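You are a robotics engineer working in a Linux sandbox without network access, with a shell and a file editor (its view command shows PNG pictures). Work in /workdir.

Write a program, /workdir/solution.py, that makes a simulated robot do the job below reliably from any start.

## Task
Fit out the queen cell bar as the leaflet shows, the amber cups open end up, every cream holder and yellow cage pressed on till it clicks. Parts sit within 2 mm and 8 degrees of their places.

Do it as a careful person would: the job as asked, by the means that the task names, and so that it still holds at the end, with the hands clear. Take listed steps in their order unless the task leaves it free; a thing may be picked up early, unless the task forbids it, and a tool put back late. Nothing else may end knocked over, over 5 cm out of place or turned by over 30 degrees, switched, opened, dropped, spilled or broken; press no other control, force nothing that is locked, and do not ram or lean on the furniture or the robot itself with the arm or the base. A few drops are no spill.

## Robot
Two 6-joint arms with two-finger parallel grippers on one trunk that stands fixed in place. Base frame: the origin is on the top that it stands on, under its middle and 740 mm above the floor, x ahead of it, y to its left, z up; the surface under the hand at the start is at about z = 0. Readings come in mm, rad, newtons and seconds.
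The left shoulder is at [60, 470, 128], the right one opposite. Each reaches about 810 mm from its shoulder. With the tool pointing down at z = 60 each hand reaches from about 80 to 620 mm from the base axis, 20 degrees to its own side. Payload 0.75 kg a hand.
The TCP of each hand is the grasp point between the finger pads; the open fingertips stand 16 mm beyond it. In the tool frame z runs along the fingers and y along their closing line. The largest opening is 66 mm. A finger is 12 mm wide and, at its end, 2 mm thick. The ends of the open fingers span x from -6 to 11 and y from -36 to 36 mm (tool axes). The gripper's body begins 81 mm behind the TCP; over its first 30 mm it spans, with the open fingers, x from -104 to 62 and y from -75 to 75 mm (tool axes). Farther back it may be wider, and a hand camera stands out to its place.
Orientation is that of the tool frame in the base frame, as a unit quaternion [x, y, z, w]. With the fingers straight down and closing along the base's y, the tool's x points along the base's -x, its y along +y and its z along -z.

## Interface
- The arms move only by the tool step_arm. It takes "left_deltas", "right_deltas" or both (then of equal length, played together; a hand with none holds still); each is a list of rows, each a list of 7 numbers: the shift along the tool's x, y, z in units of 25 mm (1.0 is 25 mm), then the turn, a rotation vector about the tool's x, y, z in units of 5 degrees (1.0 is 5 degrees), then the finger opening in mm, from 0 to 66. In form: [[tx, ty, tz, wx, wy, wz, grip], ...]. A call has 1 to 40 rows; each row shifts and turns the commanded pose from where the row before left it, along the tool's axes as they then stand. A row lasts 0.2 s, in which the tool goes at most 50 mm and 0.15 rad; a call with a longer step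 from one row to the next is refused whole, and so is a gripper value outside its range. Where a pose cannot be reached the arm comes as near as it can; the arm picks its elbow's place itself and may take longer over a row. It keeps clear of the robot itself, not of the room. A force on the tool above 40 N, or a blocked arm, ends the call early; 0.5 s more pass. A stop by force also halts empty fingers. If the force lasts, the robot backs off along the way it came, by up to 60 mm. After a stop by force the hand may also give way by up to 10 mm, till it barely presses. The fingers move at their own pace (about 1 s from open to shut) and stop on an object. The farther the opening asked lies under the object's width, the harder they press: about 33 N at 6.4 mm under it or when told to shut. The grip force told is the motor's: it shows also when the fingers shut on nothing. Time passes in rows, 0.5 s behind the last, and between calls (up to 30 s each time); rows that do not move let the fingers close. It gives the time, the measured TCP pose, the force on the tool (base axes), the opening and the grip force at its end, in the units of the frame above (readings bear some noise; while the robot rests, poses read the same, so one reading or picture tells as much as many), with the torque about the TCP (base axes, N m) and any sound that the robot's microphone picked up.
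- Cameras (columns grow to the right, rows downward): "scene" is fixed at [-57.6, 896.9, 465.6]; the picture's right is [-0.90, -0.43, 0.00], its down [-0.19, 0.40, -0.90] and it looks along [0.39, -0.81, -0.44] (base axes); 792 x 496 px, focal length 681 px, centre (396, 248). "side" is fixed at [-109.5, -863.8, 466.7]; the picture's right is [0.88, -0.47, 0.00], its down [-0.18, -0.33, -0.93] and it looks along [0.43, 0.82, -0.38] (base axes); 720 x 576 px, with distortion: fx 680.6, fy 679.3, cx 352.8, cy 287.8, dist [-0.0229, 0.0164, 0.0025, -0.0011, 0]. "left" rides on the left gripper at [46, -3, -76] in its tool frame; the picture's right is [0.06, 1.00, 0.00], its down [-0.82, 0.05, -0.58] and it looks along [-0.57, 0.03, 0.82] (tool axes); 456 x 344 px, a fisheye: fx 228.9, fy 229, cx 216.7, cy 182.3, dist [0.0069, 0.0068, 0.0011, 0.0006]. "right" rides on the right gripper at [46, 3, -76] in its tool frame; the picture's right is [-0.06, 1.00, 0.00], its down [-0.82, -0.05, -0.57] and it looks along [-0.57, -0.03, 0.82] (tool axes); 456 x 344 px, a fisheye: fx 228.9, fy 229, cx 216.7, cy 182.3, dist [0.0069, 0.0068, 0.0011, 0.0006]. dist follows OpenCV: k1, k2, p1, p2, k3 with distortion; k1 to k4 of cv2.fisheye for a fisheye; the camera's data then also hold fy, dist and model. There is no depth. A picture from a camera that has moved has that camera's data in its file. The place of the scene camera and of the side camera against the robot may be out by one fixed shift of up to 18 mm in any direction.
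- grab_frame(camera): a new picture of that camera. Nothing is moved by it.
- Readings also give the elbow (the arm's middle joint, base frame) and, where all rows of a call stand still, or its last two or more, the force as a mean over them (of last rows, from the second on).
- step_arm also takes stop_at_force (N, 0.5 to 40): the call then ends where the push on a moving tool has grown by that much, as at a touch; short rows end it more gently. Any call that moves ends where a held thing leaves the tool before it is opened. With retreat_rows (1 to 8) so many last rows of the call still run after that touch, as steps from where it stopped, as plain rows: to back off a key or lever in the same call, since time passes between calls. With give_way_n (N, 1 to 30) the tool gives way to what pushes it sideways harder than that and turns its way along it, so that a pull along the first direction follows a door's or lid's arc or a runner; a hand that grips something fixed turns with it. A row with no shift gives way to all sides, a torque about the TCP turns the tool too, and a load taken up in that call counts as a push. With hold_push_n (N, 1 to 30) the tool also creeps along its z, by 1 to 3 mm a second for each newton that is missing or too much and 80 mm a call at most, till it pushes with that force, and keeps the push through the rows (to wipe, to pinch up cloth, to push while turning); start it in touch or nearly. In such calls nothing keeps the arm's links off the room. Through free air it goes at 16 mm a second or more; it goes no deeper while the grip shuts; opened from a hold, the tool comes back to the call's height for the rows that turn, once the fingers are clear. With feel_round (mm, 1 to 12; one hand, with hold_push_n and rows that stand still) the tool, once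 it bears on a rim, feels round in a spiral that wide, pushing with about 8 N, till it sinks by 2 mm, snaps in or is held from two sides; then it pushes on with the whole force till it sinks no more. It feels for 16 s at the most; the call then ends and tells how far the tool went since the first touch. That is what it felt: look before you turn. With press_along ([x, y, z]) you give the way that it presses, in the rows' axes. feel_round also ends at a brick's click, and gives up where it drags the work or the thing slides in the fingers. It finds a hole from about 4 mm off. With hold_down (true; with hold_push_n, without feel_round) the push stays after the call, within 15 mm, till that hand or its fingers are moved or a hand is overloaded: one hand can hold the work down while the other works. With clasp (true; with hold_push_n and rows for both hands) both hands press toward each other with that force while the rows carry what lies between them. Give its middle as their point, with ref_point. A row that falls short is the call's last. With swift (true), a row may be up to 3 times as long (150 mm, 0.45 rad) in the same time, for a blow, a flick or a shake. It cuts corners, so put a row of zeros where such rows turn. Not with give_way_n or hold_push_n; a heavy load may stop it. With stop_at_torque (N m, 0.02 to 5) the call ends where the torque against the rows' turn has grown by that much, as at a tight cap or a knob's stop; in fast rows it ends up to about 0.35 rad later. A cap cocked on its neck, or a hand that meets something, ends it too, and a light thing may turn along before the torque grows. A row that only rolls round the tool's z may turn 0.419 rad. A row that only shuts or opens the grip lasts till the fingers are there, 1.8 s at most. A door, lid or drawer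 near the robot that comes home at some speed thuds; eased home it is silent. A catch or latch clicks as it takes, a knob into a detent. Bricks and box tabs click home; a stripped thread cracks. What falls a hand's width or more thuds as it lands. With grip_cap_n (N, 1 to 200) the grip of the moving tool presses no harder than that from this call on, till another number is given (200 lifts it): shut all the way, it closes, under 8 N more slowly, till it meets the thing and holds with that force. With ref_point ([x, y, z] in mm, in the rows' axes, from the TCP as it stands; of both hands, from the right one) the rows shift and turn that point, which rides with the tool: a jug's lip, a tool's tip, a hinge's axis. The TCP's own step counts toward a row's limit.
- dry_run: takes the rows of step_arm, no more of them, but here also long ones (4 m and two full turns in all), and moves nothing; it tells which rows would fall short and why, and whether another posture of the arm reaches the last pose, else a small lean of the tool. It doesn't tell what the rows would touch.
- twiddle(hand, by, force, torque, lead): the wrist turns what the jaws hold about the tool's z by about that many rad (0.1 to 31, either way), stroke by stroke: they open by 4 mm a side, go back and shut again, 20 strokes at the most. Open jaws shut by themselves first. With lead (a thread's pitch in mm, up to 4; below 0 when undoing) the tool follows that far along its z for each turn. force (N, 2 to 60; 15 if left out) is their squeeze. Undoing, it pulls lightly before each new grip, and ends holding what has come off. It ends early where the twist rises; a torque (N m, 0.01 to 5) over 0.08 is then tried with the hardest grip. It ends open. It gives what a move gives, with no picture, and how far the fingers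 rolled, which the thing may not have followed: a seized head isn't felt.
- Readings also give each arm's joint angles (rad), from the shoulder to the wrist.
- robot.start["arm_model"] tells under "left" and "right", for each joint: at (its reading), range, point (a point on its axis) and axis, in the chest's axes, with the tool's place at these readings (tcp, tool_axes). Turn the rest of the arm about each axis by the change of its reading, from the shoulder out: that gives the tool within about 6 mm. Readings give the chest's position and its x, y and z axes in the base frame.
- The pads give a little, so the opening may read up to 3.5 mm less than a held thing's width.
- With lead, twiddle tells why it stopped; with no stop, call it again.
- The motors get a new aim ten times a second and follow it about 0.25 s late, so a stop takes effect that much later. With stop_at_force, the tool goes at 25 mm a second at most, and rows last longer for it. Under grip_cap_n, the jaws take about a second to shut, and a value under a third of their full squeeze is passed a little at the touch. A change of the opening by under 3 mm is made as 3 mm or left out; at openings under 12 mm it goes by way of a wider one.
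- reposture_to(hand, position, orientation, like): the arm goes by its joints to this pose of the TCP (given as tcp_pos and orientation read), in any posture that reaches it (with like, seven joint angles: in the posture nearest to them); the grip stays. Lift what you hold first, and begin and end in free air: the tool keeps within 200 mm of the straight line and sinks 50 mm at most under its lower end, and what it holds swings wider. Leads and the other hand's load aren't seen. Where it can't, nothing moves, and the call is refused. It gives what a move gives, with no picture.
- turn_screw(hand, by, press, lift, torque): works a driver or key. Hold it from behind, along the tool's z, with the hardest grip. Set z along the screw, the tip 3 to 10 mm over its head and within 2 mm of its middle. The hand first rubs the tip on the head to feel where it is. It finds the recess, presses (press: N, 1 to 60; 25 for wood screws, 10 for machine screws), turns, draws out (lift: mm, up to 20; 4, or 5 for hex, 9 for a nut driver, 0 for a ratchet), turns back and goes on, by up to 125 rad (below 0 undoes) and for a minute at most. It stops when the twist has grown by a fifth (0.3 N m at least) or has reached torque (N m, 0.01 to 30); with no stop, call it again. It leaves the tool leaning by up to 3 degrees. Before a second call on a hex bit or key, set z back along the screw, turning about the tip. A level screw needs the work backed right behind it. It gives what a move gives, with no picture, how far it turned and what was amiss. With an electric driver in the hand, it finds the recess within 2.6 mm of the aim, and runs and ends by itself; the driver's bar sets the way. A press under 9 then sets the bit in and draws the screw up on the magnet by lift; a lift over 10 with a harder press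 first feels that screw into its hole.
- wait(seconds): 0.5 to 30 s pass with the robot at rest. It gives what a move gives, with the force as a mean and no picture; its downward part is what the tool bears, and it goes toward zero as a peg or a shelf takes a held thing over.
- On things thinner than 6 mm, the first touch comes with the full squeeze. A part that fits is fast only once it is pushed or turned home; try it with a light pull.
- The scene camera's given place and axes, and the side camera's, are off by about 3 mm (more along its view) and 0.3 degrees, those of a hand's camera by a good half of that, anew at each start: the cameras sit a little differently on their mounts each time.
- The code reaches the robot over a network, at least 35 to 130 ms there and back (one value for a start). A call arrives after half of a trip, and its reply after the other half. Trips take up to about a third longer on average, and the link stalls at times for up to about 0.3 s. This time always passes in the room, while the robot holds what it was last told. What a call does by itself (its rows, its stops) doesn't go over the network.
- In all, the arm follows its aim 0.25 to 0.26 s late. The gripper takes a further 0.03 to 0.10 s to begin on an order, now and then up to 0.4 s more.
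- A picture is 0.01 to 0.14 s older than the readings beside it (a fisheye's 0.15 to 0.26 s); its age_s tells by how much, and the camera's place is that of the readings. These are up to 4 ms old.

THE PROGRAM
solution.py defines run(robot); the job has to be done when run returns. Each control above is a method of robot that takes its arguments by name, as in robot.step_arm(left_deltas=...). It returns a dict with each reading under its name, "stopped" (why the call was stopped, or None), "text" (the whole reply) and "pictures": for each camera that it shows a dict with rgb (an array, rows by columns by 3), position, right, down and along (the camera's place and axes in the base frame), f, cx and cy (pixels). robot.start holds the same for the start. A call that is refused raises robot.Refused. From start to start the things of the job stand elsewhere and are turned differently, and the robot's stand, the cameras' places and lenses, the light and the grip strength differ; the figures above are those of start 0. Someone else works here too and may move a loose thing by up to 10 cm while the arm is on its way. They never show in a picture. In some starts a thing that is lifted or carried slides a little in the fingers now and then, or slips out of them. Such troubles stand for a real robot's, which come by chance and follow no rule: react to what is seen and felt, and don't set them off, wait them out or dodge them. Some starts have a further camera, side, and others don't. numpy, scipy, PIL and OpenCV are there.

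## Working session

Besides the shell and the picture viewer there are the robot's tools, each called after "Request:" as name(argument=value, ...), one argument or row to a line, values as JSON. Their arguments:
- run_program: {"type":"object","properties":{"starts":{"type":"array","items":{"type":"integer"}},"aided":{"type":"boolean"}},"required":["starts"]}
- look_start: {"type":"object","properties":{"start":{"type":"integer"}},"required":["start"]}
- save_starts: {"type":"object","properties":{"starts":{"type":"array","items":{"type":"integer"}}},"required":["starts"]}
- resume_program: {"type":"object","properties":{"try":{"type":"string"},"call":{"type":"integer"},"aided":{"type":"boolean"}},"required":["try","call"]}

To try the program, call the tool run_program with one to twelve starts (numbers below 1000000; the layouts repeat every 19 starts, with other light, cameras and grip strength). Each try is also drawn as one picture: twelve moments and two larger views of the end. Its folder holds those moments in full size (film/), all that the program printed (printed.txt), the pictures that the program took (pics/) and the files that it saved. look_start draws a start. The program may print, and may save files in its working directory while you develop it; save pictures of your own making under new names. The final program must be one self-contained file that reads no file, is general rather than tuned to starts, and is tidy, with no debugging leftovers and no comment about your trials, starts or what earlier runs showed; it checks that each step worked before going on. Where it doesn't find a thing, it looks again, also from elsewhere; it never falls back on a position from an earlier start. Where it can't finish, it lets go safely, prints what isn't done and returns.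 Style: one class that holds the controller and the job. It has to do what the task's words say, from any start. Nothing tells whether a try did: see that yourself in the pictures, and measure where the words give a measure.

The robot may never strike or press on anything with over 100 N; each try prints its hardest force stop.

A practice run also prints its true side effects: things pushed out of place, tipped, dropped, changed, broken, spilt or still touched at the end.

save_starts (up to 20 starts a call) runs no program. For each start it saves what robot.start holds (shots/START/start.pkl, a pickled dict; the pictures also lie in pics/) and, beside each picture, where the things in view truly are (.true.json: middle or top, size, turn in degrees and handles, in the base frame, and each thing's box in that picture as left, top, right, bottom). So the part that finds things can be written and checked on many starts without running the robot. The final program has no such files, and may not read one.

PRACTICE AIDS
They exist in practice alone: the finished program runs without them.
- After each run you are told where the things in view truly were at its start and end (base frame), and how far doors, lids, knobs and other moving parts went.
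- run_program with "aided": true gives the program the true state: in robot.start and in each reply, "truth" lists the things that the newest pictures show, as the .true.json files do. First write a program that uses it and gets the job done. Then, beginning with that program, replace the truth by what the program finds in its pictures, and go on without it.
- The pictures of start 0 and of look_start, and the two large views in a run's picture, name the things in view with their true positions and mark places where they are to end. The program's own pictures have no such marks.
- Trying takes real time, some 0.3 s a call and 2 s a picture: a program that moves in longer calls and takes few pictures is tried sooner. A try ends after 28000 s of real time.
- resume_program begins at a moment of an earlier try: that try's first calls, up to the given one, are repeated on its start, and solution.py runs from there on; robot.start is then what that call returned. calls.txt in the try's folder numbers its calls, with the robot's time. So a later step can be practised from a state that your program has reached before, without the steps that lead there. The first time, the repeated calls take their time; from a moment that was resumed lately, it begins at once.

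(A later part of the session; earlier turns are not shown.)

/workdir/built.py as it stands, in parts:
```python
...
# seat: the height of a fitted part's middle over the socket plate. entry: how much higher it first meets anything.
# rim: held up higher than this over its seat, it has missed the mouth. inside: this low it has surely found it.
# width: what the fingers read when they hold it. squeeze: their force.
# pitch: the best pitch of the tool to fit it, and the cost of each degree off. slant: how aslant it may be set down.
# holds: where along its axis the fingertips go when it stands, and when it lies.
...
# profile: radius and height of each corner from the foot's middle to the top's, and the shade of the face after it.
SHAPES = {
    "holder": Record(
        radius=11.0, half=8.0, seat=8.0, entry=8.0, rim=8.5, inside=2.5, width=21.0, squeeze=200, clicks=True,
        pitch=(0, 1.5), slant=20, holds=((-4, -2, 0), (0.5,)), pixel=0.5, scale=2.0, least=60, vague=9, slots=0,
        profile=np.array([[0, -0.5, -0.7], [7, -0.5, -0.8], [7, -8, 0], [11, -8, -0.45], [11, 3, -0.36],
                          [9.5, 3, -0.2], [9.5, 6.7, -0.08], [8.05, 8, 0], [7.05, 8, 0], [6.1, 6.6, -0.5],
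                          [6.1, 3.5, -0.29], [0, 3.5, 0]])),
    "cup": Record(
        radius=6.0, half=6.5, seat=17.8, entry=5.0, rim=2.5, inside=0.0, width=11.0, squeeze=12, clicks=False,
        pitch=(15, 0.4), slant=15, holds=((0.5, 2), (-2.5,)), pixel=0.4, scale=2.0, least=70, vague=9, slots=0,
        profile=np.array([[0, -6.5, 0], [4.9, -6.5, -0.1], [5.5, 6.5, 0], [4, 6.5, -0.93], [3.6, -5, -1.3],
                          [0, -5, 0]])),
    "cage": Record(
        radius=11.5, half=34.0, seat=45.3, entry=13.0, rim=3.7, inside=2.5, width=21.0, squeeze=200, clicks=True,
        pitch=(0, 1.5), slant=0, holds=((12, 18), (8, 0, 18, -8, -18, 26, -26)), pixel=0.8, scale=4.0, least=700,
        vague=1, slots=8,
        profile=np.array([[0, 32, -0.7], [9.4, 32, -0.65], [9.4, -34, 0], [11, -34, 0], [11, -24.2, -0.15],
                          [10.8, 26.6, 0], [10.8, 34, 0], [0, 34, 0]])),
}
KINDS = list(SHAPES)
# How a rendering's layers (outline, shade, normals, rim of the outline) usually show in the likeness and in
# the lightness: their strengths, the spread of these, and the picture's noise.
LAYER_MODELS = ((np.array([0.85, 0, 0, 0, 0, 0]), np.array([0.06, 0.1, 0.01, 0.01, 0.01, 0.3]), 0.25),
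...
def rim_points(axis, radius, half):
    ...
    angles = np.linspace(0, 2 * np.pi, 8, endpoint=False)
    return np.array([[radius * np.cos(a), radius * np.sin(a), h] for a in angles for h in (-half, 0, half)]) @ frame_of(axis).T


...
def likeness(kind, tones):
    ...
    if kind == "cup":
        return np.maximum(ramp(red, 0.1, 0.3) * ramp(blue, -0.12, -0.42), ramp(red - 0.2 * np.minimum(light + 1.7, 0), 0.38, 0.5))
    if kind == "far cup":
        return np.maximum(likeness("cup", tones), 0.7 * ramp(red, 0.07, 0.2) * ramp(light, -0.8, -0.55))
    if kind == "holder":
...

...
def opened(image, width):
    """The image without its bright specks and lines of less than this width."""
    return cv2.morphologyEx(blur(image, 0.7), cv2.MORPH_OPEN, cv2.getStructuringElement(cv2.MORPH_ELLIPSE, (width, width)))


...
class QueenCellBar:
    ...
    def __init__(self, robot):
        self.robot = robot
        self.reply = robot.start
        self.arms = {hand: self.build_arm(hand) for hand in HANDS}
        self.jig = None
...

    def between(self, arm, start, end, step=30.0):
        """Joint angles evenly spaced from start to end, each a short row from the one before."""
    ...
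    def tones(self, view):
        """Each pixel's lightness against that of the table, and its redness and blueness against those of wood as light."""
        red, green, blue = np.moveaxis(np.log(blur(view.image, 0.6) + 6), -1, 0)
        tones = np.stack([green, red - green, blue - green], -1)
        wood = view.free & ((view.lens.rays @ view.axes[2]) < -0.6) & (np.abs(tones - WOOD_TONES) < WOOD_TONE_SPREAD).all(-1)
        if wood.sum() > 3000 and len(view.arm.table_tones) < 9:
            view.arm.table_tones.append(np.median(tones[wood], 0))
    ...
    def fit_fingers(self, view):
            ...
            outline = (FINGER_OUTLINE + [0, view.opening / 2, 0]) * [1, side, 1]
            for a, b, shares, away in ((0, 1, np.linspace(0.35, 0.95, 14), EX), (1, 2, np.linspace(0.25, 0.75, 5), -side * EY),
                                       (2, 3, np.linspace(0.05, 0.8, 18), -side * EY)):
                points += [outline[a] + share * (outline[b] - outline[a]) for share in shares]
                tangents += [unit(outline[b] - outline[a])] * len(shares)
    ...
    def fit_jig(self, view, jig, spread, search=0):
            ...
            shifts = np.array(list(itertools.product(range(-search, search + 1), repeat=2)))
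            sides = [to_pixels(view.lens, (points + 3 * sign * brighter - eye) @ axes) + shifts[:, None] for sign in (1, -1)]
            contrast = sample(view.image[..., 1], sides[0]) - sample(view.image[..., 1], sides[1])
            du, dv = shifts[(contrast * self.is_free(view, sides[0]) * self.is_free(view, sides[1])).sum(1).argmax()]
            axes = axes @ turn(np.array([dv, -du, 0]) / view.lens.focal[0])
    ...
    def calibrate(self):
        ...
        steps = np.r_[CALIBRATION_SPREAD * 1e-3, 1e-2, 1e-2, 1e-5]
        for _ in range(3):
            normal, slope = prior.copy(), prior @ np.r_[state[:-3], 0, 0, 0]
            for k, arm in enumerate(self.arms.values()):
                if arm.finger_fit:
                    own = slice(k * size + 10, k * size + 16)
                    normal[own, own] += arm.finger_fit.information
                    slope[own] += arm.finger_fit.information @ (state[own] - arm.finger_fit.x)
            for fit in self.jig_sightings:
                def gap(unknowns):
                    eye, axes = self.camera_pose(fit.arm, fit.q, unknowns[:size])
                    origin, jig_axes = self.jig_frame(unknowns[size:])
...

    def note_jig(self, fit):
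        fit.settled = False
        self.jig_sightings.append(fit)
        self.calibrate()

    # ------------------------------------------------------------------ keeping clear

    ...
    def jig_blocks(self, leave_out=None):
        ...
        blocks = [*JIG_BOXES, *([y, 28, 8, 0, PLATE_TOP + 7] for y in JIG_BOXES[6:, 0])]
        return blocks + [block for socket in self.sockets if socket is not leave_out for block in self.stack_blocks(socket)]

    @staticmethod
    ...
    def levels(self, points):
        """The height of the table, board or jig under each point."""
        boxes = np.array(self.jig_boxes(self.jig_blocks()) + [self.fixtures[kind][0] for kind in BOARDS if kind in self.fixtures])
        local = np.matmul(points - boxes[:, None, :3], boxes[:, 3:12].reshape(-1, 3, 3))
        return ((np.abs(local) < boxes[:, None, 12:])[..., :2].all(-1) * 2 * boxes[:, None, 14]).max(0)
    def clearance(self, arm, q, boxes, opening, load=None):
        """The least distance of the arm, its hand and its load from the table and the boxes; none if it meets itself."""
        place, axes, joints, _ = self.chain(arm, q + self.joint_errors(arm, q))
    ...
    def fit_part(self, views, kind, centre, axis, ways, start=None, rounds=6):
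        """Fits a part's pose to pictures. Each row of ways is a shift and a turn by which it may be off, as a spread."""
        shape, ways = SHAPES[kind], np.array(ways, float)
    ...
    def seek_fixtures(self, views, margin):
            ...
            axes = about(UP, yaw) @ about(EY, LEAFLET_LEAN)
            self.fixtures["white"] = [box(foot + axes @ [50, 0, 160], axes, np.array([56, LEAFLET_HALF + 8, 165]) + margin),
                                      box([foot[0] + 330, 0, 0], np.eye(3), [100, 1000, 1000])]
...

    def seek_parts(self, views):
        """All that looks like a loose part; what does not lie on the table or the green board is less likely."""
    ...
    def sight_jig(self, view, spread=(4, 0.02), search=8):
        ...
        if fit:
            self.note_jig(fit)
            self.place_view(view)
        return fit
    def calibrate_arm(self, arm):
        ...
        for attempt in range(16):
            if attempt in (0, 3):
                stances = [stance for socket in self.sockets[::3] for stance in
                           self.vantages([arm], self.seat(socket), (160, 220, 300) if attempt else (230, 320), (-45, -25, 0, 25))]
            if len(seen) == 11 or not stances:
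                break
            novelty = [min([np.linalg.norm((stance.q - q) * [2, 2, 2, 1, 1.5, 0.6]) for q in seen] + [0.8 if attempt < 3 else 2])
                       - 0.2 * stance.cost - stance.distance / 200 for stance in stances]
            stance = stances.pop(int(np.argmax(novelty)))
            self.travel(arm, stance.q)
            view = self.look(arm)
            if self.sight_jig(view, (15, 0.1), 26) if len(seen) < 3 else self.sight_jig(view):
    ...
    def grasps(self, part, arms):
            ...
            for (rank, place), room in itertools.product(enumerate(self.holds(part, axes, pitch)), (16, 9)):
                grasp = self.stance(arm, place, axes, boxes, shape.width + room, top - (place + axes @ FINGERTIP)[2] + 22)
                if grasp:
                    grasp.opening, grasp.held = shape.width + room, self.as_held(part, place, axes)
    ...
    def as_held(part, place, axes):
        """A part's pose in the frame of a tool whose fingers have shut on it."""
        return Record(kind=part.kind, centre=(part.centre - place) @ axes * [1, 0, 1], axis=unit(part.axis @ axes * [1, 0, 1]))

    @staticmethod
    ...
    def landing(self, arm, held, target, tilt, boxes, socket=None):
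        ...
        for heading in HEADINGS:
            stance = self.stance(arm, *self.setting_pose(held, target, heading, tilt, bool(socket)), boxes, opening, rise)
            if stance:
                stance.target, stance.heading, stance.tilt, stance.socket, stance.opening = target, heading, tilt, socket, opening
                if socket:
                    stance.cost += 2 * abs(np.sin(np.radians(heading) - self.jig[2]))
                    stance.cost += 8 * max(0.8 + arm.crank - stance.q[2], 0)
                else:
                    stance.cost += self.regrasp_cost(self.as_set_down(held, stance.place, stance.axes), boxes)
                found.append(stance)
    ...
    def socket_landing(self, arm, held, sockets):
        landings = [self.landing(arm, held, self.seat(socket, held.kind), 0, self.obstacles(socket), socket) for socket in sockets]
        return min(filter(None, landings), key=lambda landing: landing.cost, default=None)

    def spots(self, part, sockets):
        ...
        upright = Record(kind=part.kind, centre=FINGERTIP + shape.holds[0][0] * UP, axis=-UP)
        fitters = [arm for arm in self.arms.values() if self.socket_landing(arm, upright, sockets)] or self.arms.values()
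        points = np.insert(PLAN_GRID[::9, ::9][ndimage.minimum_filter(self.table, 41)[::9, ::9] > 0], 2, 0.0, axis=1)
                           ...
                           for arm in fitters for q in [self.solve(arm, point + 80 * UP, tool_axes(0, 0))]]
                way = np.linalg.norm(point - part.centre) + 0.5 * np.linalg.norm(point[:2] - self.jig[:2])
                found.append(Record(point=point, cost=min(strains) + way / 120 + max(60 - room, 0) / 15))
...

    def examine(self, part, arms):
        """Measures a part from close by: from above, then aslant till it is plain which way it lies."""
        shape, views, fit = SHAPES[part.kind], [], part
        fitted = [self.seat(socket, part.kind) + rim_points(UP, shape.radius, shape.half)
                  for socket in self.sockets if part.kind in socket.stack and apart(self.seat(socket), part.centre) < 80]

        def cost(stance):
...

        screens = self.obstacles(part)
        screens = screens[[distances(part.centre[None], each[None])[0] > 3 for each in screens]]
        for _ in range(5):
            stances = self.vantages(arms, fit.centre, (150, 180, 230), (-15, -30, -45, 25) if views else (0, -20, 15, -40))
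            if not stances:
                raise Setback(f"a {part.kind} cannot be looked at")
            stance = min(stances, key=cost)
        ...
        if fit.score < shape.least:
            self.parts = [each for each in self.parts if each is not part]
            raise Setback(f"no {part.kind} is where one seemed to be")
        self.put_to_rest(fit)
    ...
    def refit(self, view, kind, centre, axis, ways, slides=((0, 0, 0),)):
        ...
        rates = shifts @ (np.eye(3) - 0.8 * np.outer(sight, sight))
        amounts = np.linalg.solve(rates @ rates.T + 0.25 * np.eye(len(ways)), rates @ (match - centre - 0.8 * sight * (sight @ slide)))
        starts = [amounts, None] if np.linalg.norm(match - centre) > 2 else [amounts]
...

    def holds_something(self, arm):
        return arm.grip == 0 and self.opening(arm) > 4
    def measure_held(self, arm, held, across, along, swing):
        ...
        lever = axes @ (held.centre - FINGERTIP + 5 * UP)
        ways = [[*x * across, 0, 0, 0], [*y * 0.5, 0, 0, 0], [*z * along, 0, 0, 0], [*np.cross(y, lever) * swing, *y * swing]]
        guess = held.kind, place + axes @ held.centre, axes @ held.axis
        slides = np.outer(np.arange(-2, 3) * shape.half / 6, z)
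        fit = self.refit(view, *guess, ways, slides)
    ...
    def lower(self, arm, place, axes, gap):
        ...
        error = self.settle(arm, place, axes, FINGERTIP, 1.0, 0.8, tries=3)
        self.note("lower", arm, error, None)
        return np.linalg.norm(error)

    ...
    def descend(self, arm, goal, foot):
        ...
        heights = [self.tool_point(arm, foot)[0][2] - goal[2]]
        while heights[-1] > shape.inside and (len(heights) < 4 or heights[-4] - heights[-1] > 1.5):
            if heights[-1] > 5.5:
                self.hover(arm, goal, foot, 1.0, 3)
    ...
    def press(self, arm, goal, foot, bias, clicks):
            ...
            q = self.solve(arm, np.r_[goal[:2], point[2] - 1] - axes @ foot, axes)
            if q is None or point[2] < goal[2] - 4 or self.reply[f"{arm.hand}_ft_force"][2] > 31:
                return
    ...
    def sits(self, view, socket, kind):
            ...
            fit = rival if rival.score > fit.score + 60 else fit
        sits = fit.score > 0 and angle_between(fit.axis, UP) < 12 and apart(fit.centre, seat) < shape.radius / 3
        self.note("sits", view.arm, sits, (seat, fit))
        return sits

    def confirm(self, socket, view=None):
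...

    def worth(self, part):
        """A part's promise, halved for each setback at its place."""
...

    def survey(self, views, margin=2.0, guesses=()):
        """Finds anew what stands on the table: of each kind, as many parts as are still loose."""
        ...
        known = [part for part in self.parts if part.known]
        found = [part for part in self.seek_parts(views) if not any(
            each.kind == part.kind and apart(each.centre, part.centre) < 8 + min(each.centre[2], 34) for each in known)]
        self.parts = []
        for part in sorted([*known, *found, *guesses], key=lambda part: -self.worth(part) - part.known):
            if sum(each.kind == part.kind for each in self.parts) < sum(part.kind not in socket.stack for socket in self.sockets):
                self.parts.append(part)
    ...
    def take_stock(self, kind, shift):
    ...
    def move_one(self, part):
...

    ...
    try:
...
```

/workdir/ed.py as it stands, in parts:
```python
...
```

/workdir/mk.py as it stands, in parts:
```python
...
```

View /workdir/start0/pics/000_scene.png

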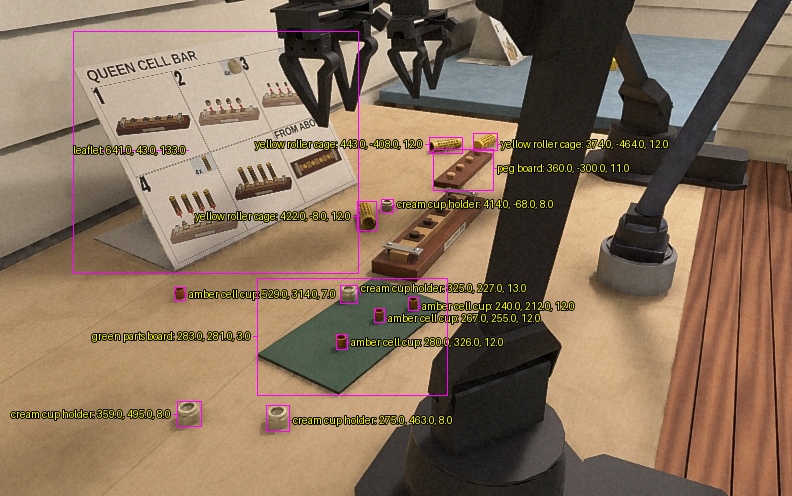

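```bash
cd /workdir && cat > e100.py <<'E'
from ed import sub, between
# ---- tuning
sub('10_', '''# rim: held up higher than this over its seat, it has missed the mouth. inside: this low it has surely found it.
''', '''# rim: held up higher than this over its seat, it has missed the mouth. inside: this low it has surely found it.
# touch: a push of this many newtons tells that it bears on something.
''')
between('10_', 'SHAPES = {', 'KINDS = list(SHAPES)', '''SHAPES = {
    "holder": Record(
        radius=11.0, half=8.0, seat=8.0, entry=8.0, rim=8.5, inside=2.5, touch=6, clicks=True,
        width=21.0, squeeze=200, pitch=(0, 1.5), slant=20, holds=((-4, -2, 0), (0.5,)),
        pixel=0.5, scale=2.0, least=60, vague=9, slots=0,
        profile=np.array([[0, -0.5, -0.7], [7, -0.5, -0.8], [7, -8, 0], [11, -8, -0.45], [11, 3, -0.36],
                          [9.5, 3, -0.2], [9.5, 6.7, -0.08], [8.05, 8, 0], [7.05, 8, 0], [6.1, 6.6, -0.5],
                          [6.1, 3.5, -0.29], [0, 3.5, 0]])),
    "cup": Record(
        radius=6.0, half=6.5, seat=17.8, entry=5.0, rim=3.0, inside=0.0, touch=10, clicks=False,
        width=11.0, squeeze=12, pitch=(15, 0.4), slant=15, holds=((0.5, 2), (-2.5,)),
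        pixel=0.4, scale=2.0, least=70, vague=9, slots=0,
        profile=np.array([[0, -6.5, 0], [4.9, -6.5, -0.1], [5.5, 6.5, 0], [4, 6.5, -0.93], [3.6, -5, -1.3],
                          [0, -5, 0]])),
    "cage": Record(
        radius=11.5, half=34.0, seat=45.3, entry=13.0, rim=3.7, inside=2.5, touch=6, clicks=True,
        width=21.0, squeeze=200, pitch=(0, 1.5), slant=0, holds=((12, 18), (8, 0, 18, -8, -18, 26, -26)),
        pixel=0.8, scale=4.0, least=700, vague=1, slots=8,
        profile=np.array([[0, 32, -0.7], [9.4, 32, -0.65], [9.4, -34, 0], [11, -34, 0], [11, -24.2, -0.15],
                          [10.8, 26.6, 0], [10.8, 34, 0], [0, 34, 0]])),
}
''')
sub('20_', '''    def between(self, arm, start''', '''    def push(self, arm):
        """The force with which the tool bears down."""
        return self.reply[f"{arm.hand}_ft_force"][2]

    def between(self, arm, start''')
sub('80_', '''        while heights[-1] > shape.inside and (len(heights) < 4 or heights[-4] - heights[-1] > 1.5):
''', '''        while heights[-1] > shape.inside:
            patience = 2 if self.push(arm) > shape.touch else 6
            if len(heights) > patience and heights[-1 - patience] - heights[-1] < 1.5:
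                break
''')
sub('80_', '''or self.reply[f"{arm.hand}_ft_force"][2] > 31:''', '''or self.push(arm) > 31:''')
sub('70_', '''stance.cost += 8 * max(0.8 + arm.crank''', '''stance.cost += 15 * max(0.8 + arm.crank''')

# ---- tidying
sub('10_', '''    return np.array([[radius * np.cos(a), radius * np.sin(a), h] for a in angles for h in (-half, 0, half)]) @ frame_of(axis).T
''', '''    points = np.array([[radius * np.cos(a), radius * np.sin(a), h] for a in angles for h in (-half, 0, half)])
    return points @ frame_of(axis).T
''')
sub('10_', '''        return np.maximum(ramp(red, 0.1, 0.3) * ramp(blue, -0.12, -0.42), ramp(red - 0.2 * np.minimum(light + 1.7, 0), 0.38, 0.5))
''', '''        return np.maximum(ramp(red, 0.1, 0.3) * ramp(blue, -0.12, -0.42),
                          ramp(red - 0.2 * np.minimum(light + 1.7, 0), 0.38, 0.5))
''')
sub('10_', '''    return cv2.morphologyEx(blur(image, 0.7), cv2.MORPH_OPEN, cv2.getStructuringElement(cv2.MORPH_ELLIPSE, (width, width)))
''', '''    disc = cv2.getStructuringElement(cv2.MORPH_ELLIPSE, (width, width))
    return cv2.morphologyEx(blur(image, 0.7), cv2.MORPH_OPEN, disc)
''')
sub('30_', '''"""Each pixel's lightness against that of the table, and its redness and blueness against those of wood as light."""''',
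 '''"""Each pixel's lightness against the table's, and its redness and blueness against those of wood as light."""''')
sub('30_', '''        wood = view.free & ((view.lens.rays @ view.axes[2]) < -0.6) & (np.abs(tones - WOOD_TONES) < WOOD_TONE_SPREAD).all(-1)
''', '''        downward = view.lens.rays @ view.axes[2] < -0.6
        wood = view.free & downward & (np.abs(tones - WOOD_TONES) < WOOD_TONE_SPREAD).all(-1)
''')
sub('30_', '''(0, 1, np.linspace(0.35, 0.95, 14), EX), (1, 2, np.linspace(0.25, 0.75, 5), -side * EY),
''', '''(0, 1, np.linspace(0.35, 0.95, 14), EX),
                                       (1, 2, np.linspace(0.25, 0.75, 5), -side * EY),
''')
sub('30_', '''            sides = [to_pixels(view.lens, (points + 3 * sign * brighter - eye) @ axes) + shifts[:, None] for sign in (1, -1)]
''', '''            sides = [to_pixels(view.lens, (points + 3 * sign * brighter - eye) @ axes) + shifts[:, None]
                     for sign in (1, -1)]
''')
sub('30_', '''    def note_jig(self, fit):
        fit.settled = False
        self.jig_sightings.append(fit)
        self.calibrate()

''' if False else '''
    def note_jig(self, fit):
        fit.settled = False
        self.jig_sightings.append(fit)
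        self.calibrate()
''', '')
sub('60_', '''            self.note_jig(fit)
''', '''            fit.settled = False
            self.jig_sightings.append(fit)
            self.calibrate()
''')
sub('40_', '''        return blocks + [block for socket in self.sockets if socket is not leave_out for block in self.stack_blocks(socket)]
''', '''        sockets = [socket for socket in self.sockets if socket is not leave_out]
        return blocks + [block for socket in sockets for block in self.stack_blocks(socket)]
''')
sub('40_', '''        boxes = np.array(self.jig_boxes(self.jig_blocks()) + [self.fixtures[kind][0] for kind in BOARDS if kind in self.fixtures])
''', '''        boards = [self.fixtures[kind][0] for kind in BOARDS if kind in self.fixtures]
        boxes = np.array(self.jig_boxes(self.jig_blocks()) + boards)
''')
sub('40_', '''"""The least distance of the arm, its hand and its load from the table and the boxes; none if it meets itself."""''',
 '''"""The least distance of arm, hand and load from the table and the boxes; below 0 if the arm meets itself."""''')
sub('50_', '''"""Fits a part's pose to pictures. Each row of ways is a shift and a turn by which it may be off, as a spread."""''',
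 '''"""Fits a part's pose to pictures. Each row of ways is a shift and a turn by which it may well be off."""''')
between('60_', '''            self.fixtures["white"] = [box(''', '''    def seek_parts(''', '''            sheet = box(foot + axes @ [50, 0, 160], axes, np.array([56, LEAFLET_HALF + 8, 165]) + margin)
            self.fixtures["white"] = [sheet, box([foot[0] + 330, 0, 0], np.eye(3), [100, 1000, 1000])]
        for kind, half in BOARDS.items():
            board, table = self.plans(views, [kind, "table"], 2 * half[2], self.jig_boxes(JIG_BOXES[:1], 5))
            pattern = functools.partial(slab_pattern, *half[:2], 12)
            score, middle, yaw = best_match(board - table, pattern, 140, np.arange(-90, 90, 2))
            if score > 1.2:
                self.fixtures[kind] = [box(middle + half[2] * UP, about(UP, yaw), np.add(half, [margin, margin, 0]))]

''')
between('60_', '''            if attempt in (0, 3):''', '''            stance = stances.pop(''', '''            if attempt in (0, 3):
                ranges = (160, 220, 300) if attempt else (230, 320)
                stances = [stance for socket in self.sockets[::3]
                           for stance in self.vantages([arm], self.seat(socket), ranges, (-45, -25, 0, 25))]
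            if len(seen) == 11 or not stances:
                break
            enough = 0.8 if attempt < 3 else 2
            novelty = [min([np.linalg.norm((stance.q - q) * [2, 2, 2, 1, 1.5, 0.6]) for q in seen] + [enough])
                       - 0.2 * stance.cost - stance.distance / 200 for stance in stances]
''')
sub('70_', '''                grasp = self.stance(arm, place, axes, boxes, shape.width + room, top - (place + axes @ FINGERTIP)[2] + 22)
''', '''                rise = top - (place + axes @ FINGERTIP)[2] + 22
                grasp = self.stance(arm, place, axes, boxes, shape.width + room, rise)
''')
sub('70_', '''        return Record(kind=part.kind, centre=(part.centre - place) @ axes * [1, 0, 1], axis=unit(part.axis @ axes * [1, 0, 1]))
''', '''        flat = axes * [1, 0, 1]
        return Record(kind=part.kind, centre=(part.centre - place) @ flat, axis=unit(part.axis @ flat))
''')
sub('70_', '''            stance = self.stance(arm, *self.setting_pose(held, target, heading, tilt, bool(socket)), boxes, opening, rise)
            if stance:
                stance.target, stance.heading, stance.tilt, stance.socket, stance.opening = target, heading, tilt, socket, opening
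''', '''            place, axes = self.setting_pose(held, target, heading, tilt, bool(socket))
            stance = self.stance(arm, place, axes, boxes, opening, rise)
            if stance:
                vars(stance).update(target=target, heading=heading, tilt=tilt, socket=socket, opening=opening)
''')
sub('70_', '''self.as_set_down(held, stance.place, stance.axes), boxes)''', '''self.as_set_down(held, place, axes), boxes)''')
sub('70_', '''        landings = [self.landing(arm, held, self.seat(socket, held.kind), 0, self.obstacles(socket), socket) for socket in sockets]
''', '''        landings = [self.landing(arm, held, self.seat(socket, held.kind), 0, self.obstacles(socket), socket)
                    for socket in sockets]
''')
between('70_', '''        fitters = [arm for arm''', '''                way = np.linalg''', '''        arms = list(self.arms.values())
        fitters = [arm for arm in arms if self.socket_landing(arm, upright, sockets)] or arms
        points = np.insert(PLAN_GRID[::9, ::9][ndimage.minimum_filter(self.table, 41)[::9, ::9] > 0], 2, 0.0, axis=1)
        rooms = np.minimum(distances(points + 10 * UP, boxes), distances(points + 90 * UP, boxes) - 60)
        found = []
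        for point, room in zip(points, rooms):
            if room > 30 and point[0] > 100:
                postures = [self.solve(arm, point + 80 * UP, tool_axes(0, 0)) for arm in fitters]
                strains = [12 + np.linalg.norm(point - arm.shoulder) / 100 if q is None
                           else min(self.strain(arm, q), 17) for arm, q in zip(fitters, postures)]
''')
sub('80_', '''        fitted = [self.seat(socket, part.kind) + rim_points(UP, shape.radius, shape.half)
                  for socket in self.sockets if part.kind in socket.stack and apart(self.seat(socket), part.centre) < 80]
''', '''        seats = [self.seat(socket, part.kind) for socket in self.sockets if part.kind in socket.stack]
        fitted = [seat + rim_points(UP, shape.radius, shape.half) for seat in seats if apart(seat, part.centre) < 80]
        screens = self.obstacles(part)
        screens = screens[[distances(part.centre[None], each[None])[0] > 3 for each in screens]]
''')
sub('80_', '''        screens = self.obstacles(part)
        screens = screens[[distances(part.centre[None], each[None])[0] > 3 for each in screens]]
        for _ in range(5):
            stances = self.vantages(arms, fit.centre, (150, 180, 230), (-15, -30, -45, 25) if views else (0, -20, 15, -40))
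''', '''        for _ in range(5):
            pitches = (-15, -30, -45, 25) if views else (0, -20, 15, -40)
            stances = self.vantages(arms, fit.centre, (150, 180, 230), pitches)
''')
between('80_', '''        amounts = np.linalg.solve(rates @ rates.T''', '''    def holds_something''', '''        shift = match - centre - 0.8 * sight * (sight @ slide)
        amounts = np.linalg.solve(rates @ rates.T + 0.25 * np.eye(len(ways)), rates @ shift)
        starts = [amounts, None] if np.linalg.norm(match - centre) > 2 else [amounts]
        fits = [self.fit_part([view], kind, centre, axis, ways, start) for start in starts]
        return max(fits, key=lambda fit: fit.score)

''')
sub('80_', '''        ways = [[*x * across, 0, 0, 0], [*y * 0.5, 0, 0, 0], [*z * along, 0, 0, 0], [*np.cross(y, lever) * swing, *y * swing]]
''', '''        ways = [[*x * across, 0, 0, 0], [*y * 0.5, 0, 0, 0], [*z * along, 0, 0, 0],
                [*np.cross(y, lever) * swing, *y * swing]]
''')
sub('80_', '''        self.note("lower", arm, error, None)
''', '''        self.note("lower", arm, error, None)
''')
sub('80_', '''        sits = fit.score > 0 and angle_between(fit.axis, UP) < 12 and apart(fit.centre, seat) < shape.radius / 3
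        self.note("sits", view.arm, sits, (seat, fit))
        return sits
''', '''        self.note("sits", view.arm, fit.score > 0 and angle_between(fit.axis, UP) < 12 and apart(fit.centre, seat) < shape.radius / 3, (seat, fit))
        return fit.score > 0 and angle_between(fit.axis, UP) < 12 and apart(fit.centre, seat) < shape.radius / 3
''')
between('90_', '''    def worth(self''', '''    def survey(''', '''    def missing(self, kind):
        """How many parts of this kind are still to be fitted."""
        return sum(kind not in socket.stack for socket in self.sockets)

    def misses_near(self, part, reach):
        return sum(miss.kind == part.kind and apart(miss.centre, part.centre) < reach for miss in self.misses)

    def worth(self, part):
        """A part's promise, halved for each setback at its place."""
        return part.promise / 2 ** self.misses_near(part, 20)

''')
sub('90_', '''        found = [part for part in self.seek_parts(views) if not any(
            each.kind == part.kind and apart(each.centre, part.centre) < 8 + min(each.centre[2], 34) for each in known)]
''', '''        found = [part for part in self.seek_parts(views)
                 if all(each.kind != part.kind or apart(each.centre, part.centre) >= 8 + min(each.centre[2], 34)
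                        for each in known)]
''')
sub('90_', '''< sum(part.kind not in socket.stack for socket in self.sockets):''', '''< self.missing(part.kind):''')
between('90_', '''        self.survey(self.overview(shift), guesses=''', '''        grasp, landing = self.choose_move(part, sockets, arms)''', '''        places = [origin + axes @ [0, y, PLATE_TOP] for y in range(-125, 126, 50)]
        self.survey(self.overview(shift), guesses=[likely_part(kind, place, UP, 0.06, doubt=25.0) for place in places])

    def socket_under(self, part):
        """The socket in whose holder a cup has come to stand upright, unless it was found wanting there before."""
        if part.kind != "cup" or part.axis[2] < 1 or self.misses_near(part, 5):
            return None
        return next((socket for socket in self.open_sockets("cup")
                     if np.linalg.norm(part.centre - self.seat(socket, "cup")) < 5), None)

    def move_one(self, part):
        """Takes a part to a socket, or to a spot from which it can get there."""
        arms, sockets = list(self.arms.values()), self.open_sockets(part.kind)
        part = self.examine(part, arms)
        socket = self.socket_under(part)
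        if socket:
            self.forget(part)
            self.misses.append(part)
            socket.stack.append(part.kind)
            return self.confirm(socket)
''')
sub('80_', '''            self.parts = [each for each in self.parts if each is not part]
            raise''', '''            self.forget(part)
            raise''')
sub('80_', '''        self.parts = [each for each in self.parts if each is not part]
        arm.held = held''', '''        self.forget(part)
        arm.held = held''')
sub('80_', '''    def examine(self, part, arms):''', '''    def forget(self, part):
        self.parts = [each for each in self.parts if each is not part]

    def examine(self, part, arms):''')
sub('90_', '''                    self.parts.append(likely_part(arm.held.kind, below + (PLATE_TOP + 12) * UP, UP, 2.0, doubt=25.0, known=True))
''', '''                    on_bar = below + (PLATE_TOP + 12) * UP
                    self.parts.append(likely_part(arm.held.kind, on_bar, UP, 2.0, doubt=25.0, known=True))
''')
sub('90_', '''"""Fits all holders, then all cups, then all cages, looking over the table anew for each kind and after a setback."""''',
 '''"""Fits all holders, then all cups, then all cages; surveys anew for each kind and after each setback."""''')
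sub('90_', '''except (Setback, self.robot.Refused) as setback:''', '''except self.troubles as setback:''')
sub('10_', '''        self.reply = robot.start
''', '''        self.troubles = (Setback, robot.Refused, np.linalg.LinAlgError)
        self.reply = robot.start
''') if False else None
import glob
f=[g for g in glob.glob('/workdir/src/*.py') if 'self.reply = robot.start\n' in open(g).read()][0]
sub(f, '''        self.reply = robot.start
''', '''        self.troubles = (Setback, robot.Refused, np.linalg.LinAlgError)
        self.reply = robot.start
''')
between('90_', '''        for step in [self.recover]''', '''

def run(robot)''', '''        for _ in range(3):
            if any(arm.held or arm.grip == 0 for arm in self.arms.values()):
                with contextlib.suppress(*self.troubles):
                    self.recover()
        for arm in self.arms.values():
            with contextlib.suppress(*self.troubles):
                self.park(arm)
        for kind in filter(self.missing, KINDS):
            print(f"Not done: {self.missing(kind)} of the {kind}s could not be fitted.")
''')
E
python3 e100.py && sed -i 's/    def __init__(s,start): s.start=start/    Refused=RuntimeError\n    def __init__(s,start): s.start=start/' devlib.py && python3 - <<'E'
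from devlib import source
for i,l in enumerate(source().split('\n'),1):
    if len(l)>120: print(i,len(l),l.strip()[:100])
compile(source(),'x','exec')
E
diff -r src_bak5 src | grep -c '^[<>]'
```

```text
1641 147 self.note("sits", view.arm, fit.score > 0 and angle_between(fit.axis, UP) < 12 and apart(fit.centre,
208
```

```bash
cd /workdir && cat > final.py <<'E'
import ast, re, collections
from devlib import source
s=''.join(l for l in source().splitlines(True) if 'self.note(' not in l)
open('/workdir/clean.py','w').write(s)
t=ast.parse(s)
words=collections.Counter(re.findall(r'[A-Za-z_]\w*',re.sub(r'""".*?"""','',re.sub(r'#.*','',s),flags=re.S)))
for n in ast.walk(t):
    if isinstance(n,(ast.FunctionDef,ast.ClassDef)) and words[n.name]<2 and n.name not in('run','__init__'): print('unused def',n.name)
    if isinstance(n,(ast.Import,ast.ImportFrom)):
        for a in n.names:
            if words[a.asname or a.name]<2: print('unused import',a.name)
    if isinstance(n,ast.keyword) and n.arg and words[n.arg]<2: print('kw once',n.arg)
    if isinstance(n,ast.Attribute) and isinstance(n.ctx,ast.Store) and words[n.attr]<2: print('attr once',n.attr)
    if isinstance(n,ast.FunctionDef):
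        st={x.id for x in ast.walk(n) if isinstance(x,ast.Name) and isinstance(x.ctx,ast.Store)}|{a.arg for a in n.args.args}
        ld={x.id for x in ast.walk(n) if isinstance(x,ast.Name) and isinstance(x.ctx,ast.Load)}
        for u in st-ld-{'_'}: print('unused local',n.name,u)
for n in t.body:
    if isinstance(n,ast.Assign):
        for x in ast.walk(n.targets[0]):
            if isinstance(x,ast.Name) and words[x.id]<2: print('unused const',x.id)
loads={x.attr for x in ast.walk(t) if isinstance(x,ast.Attribute) and isinstance(x.ctx,ast.Load)}
for n in ast.walk(t):
    if isinstance(n,ast.Call) and (getattr(n.func,'id','')=='Record' or getattr(n.func,'attr','')=='update'):
        for k in n.keywords:
            if k.arg and k.arg not in loads: print('field never read',k.arg)
    if isinstance(n,ast.Attribute) and isinstance(n.ctx,ast.Store) and n.attr not in loads: print('attr never read',n.attr)
import builtins
top={x.id for n in t.body for x in ast.walk(n) if isinstance(n,ast.Assign) and isinstance(x,ast.Name) and isinstance(x.ctx,ast.Store)}|{n.name for n in t.body if isinstance(n,(ast.FunctionDef,ast.ClassDef))}|{a.asname or a.name for n in t.body if isinstance(n,(ast.Import,ast.ImportFrom)) for a in n.names}|set(dir(builtins))
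def funcs(b):
    for n in b:
        if isinstance(n,ast.FunctionDef): yield n
        elif isinstance(n,ast.ClassDef): yield from funcs(n.body)
meth={n.name for n in funcs(t.body)}|{x.attr for x in ast.walk(t) if isinstance(x,ast.Attribute) and isinstance(x.ctx,ast.Store)}
for n in funcs(t.body):
    st={x.id for x in ast.walk(n) if isinstance(x,ast.Name) and isinstance(x.ctx,ast.Store)}|{a.arg for x in ast.walk(n) if isinstance(x,ast.arguments) for a in x.args+[y for y in (x.vararg,x.kwarg) if y]}|{x.name for x in ast.walk(n) if isinstance(x,(ast.FunctionDef,ast.ExceptHandler))}
    for x in ast.walk(n):
        if isinstance(x,ast.Name) and isinstance(x.ctx,ast.Load) and x.id not in st|top: print('undefined',n.name,x.id)
        if isinstance(x,ast.Attribute) and getattr(x.value,'id','')=='self' and x.attr not in meth: print('no such attr',x.attr)
print(len(s.splitlines()),'lines, longest',max(map(len,s.splitlines())))
E
python3 final.py && python3 mk.py
```

```text
unused local mount self
unused local tones self
unused local strain self
kw once endpoint
kw once orientation
kw once like
kw once grip_cap_n
kw once borderType
kw once rcond
field never read prior
1814 lines, longest 120
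```

```bash
cd /workdir && python3 - <<'E'
from ed import sub
sub('30_','information=information, prior=prior, count','information=information, count')
sub('30_','''    def mount(self, arm, calibration=None):''','''    @staticmethod
    def mount(arm, calibration=None):''')
sub('30_','''    def tones(self, view):''','''    @staticmethod
    def tones(view):''')
sub('40_','''    def strain(self, arm, q):''','''    @staticmethod
    def strain(arm, q):''')
E
python3 final.py && python3 mk.py
```

```text
kw once endpoint
kw once orientation
kw once like
kw once grip_cap_n
kw once borderType
kw once rcond
1817 lines, longest 120
```

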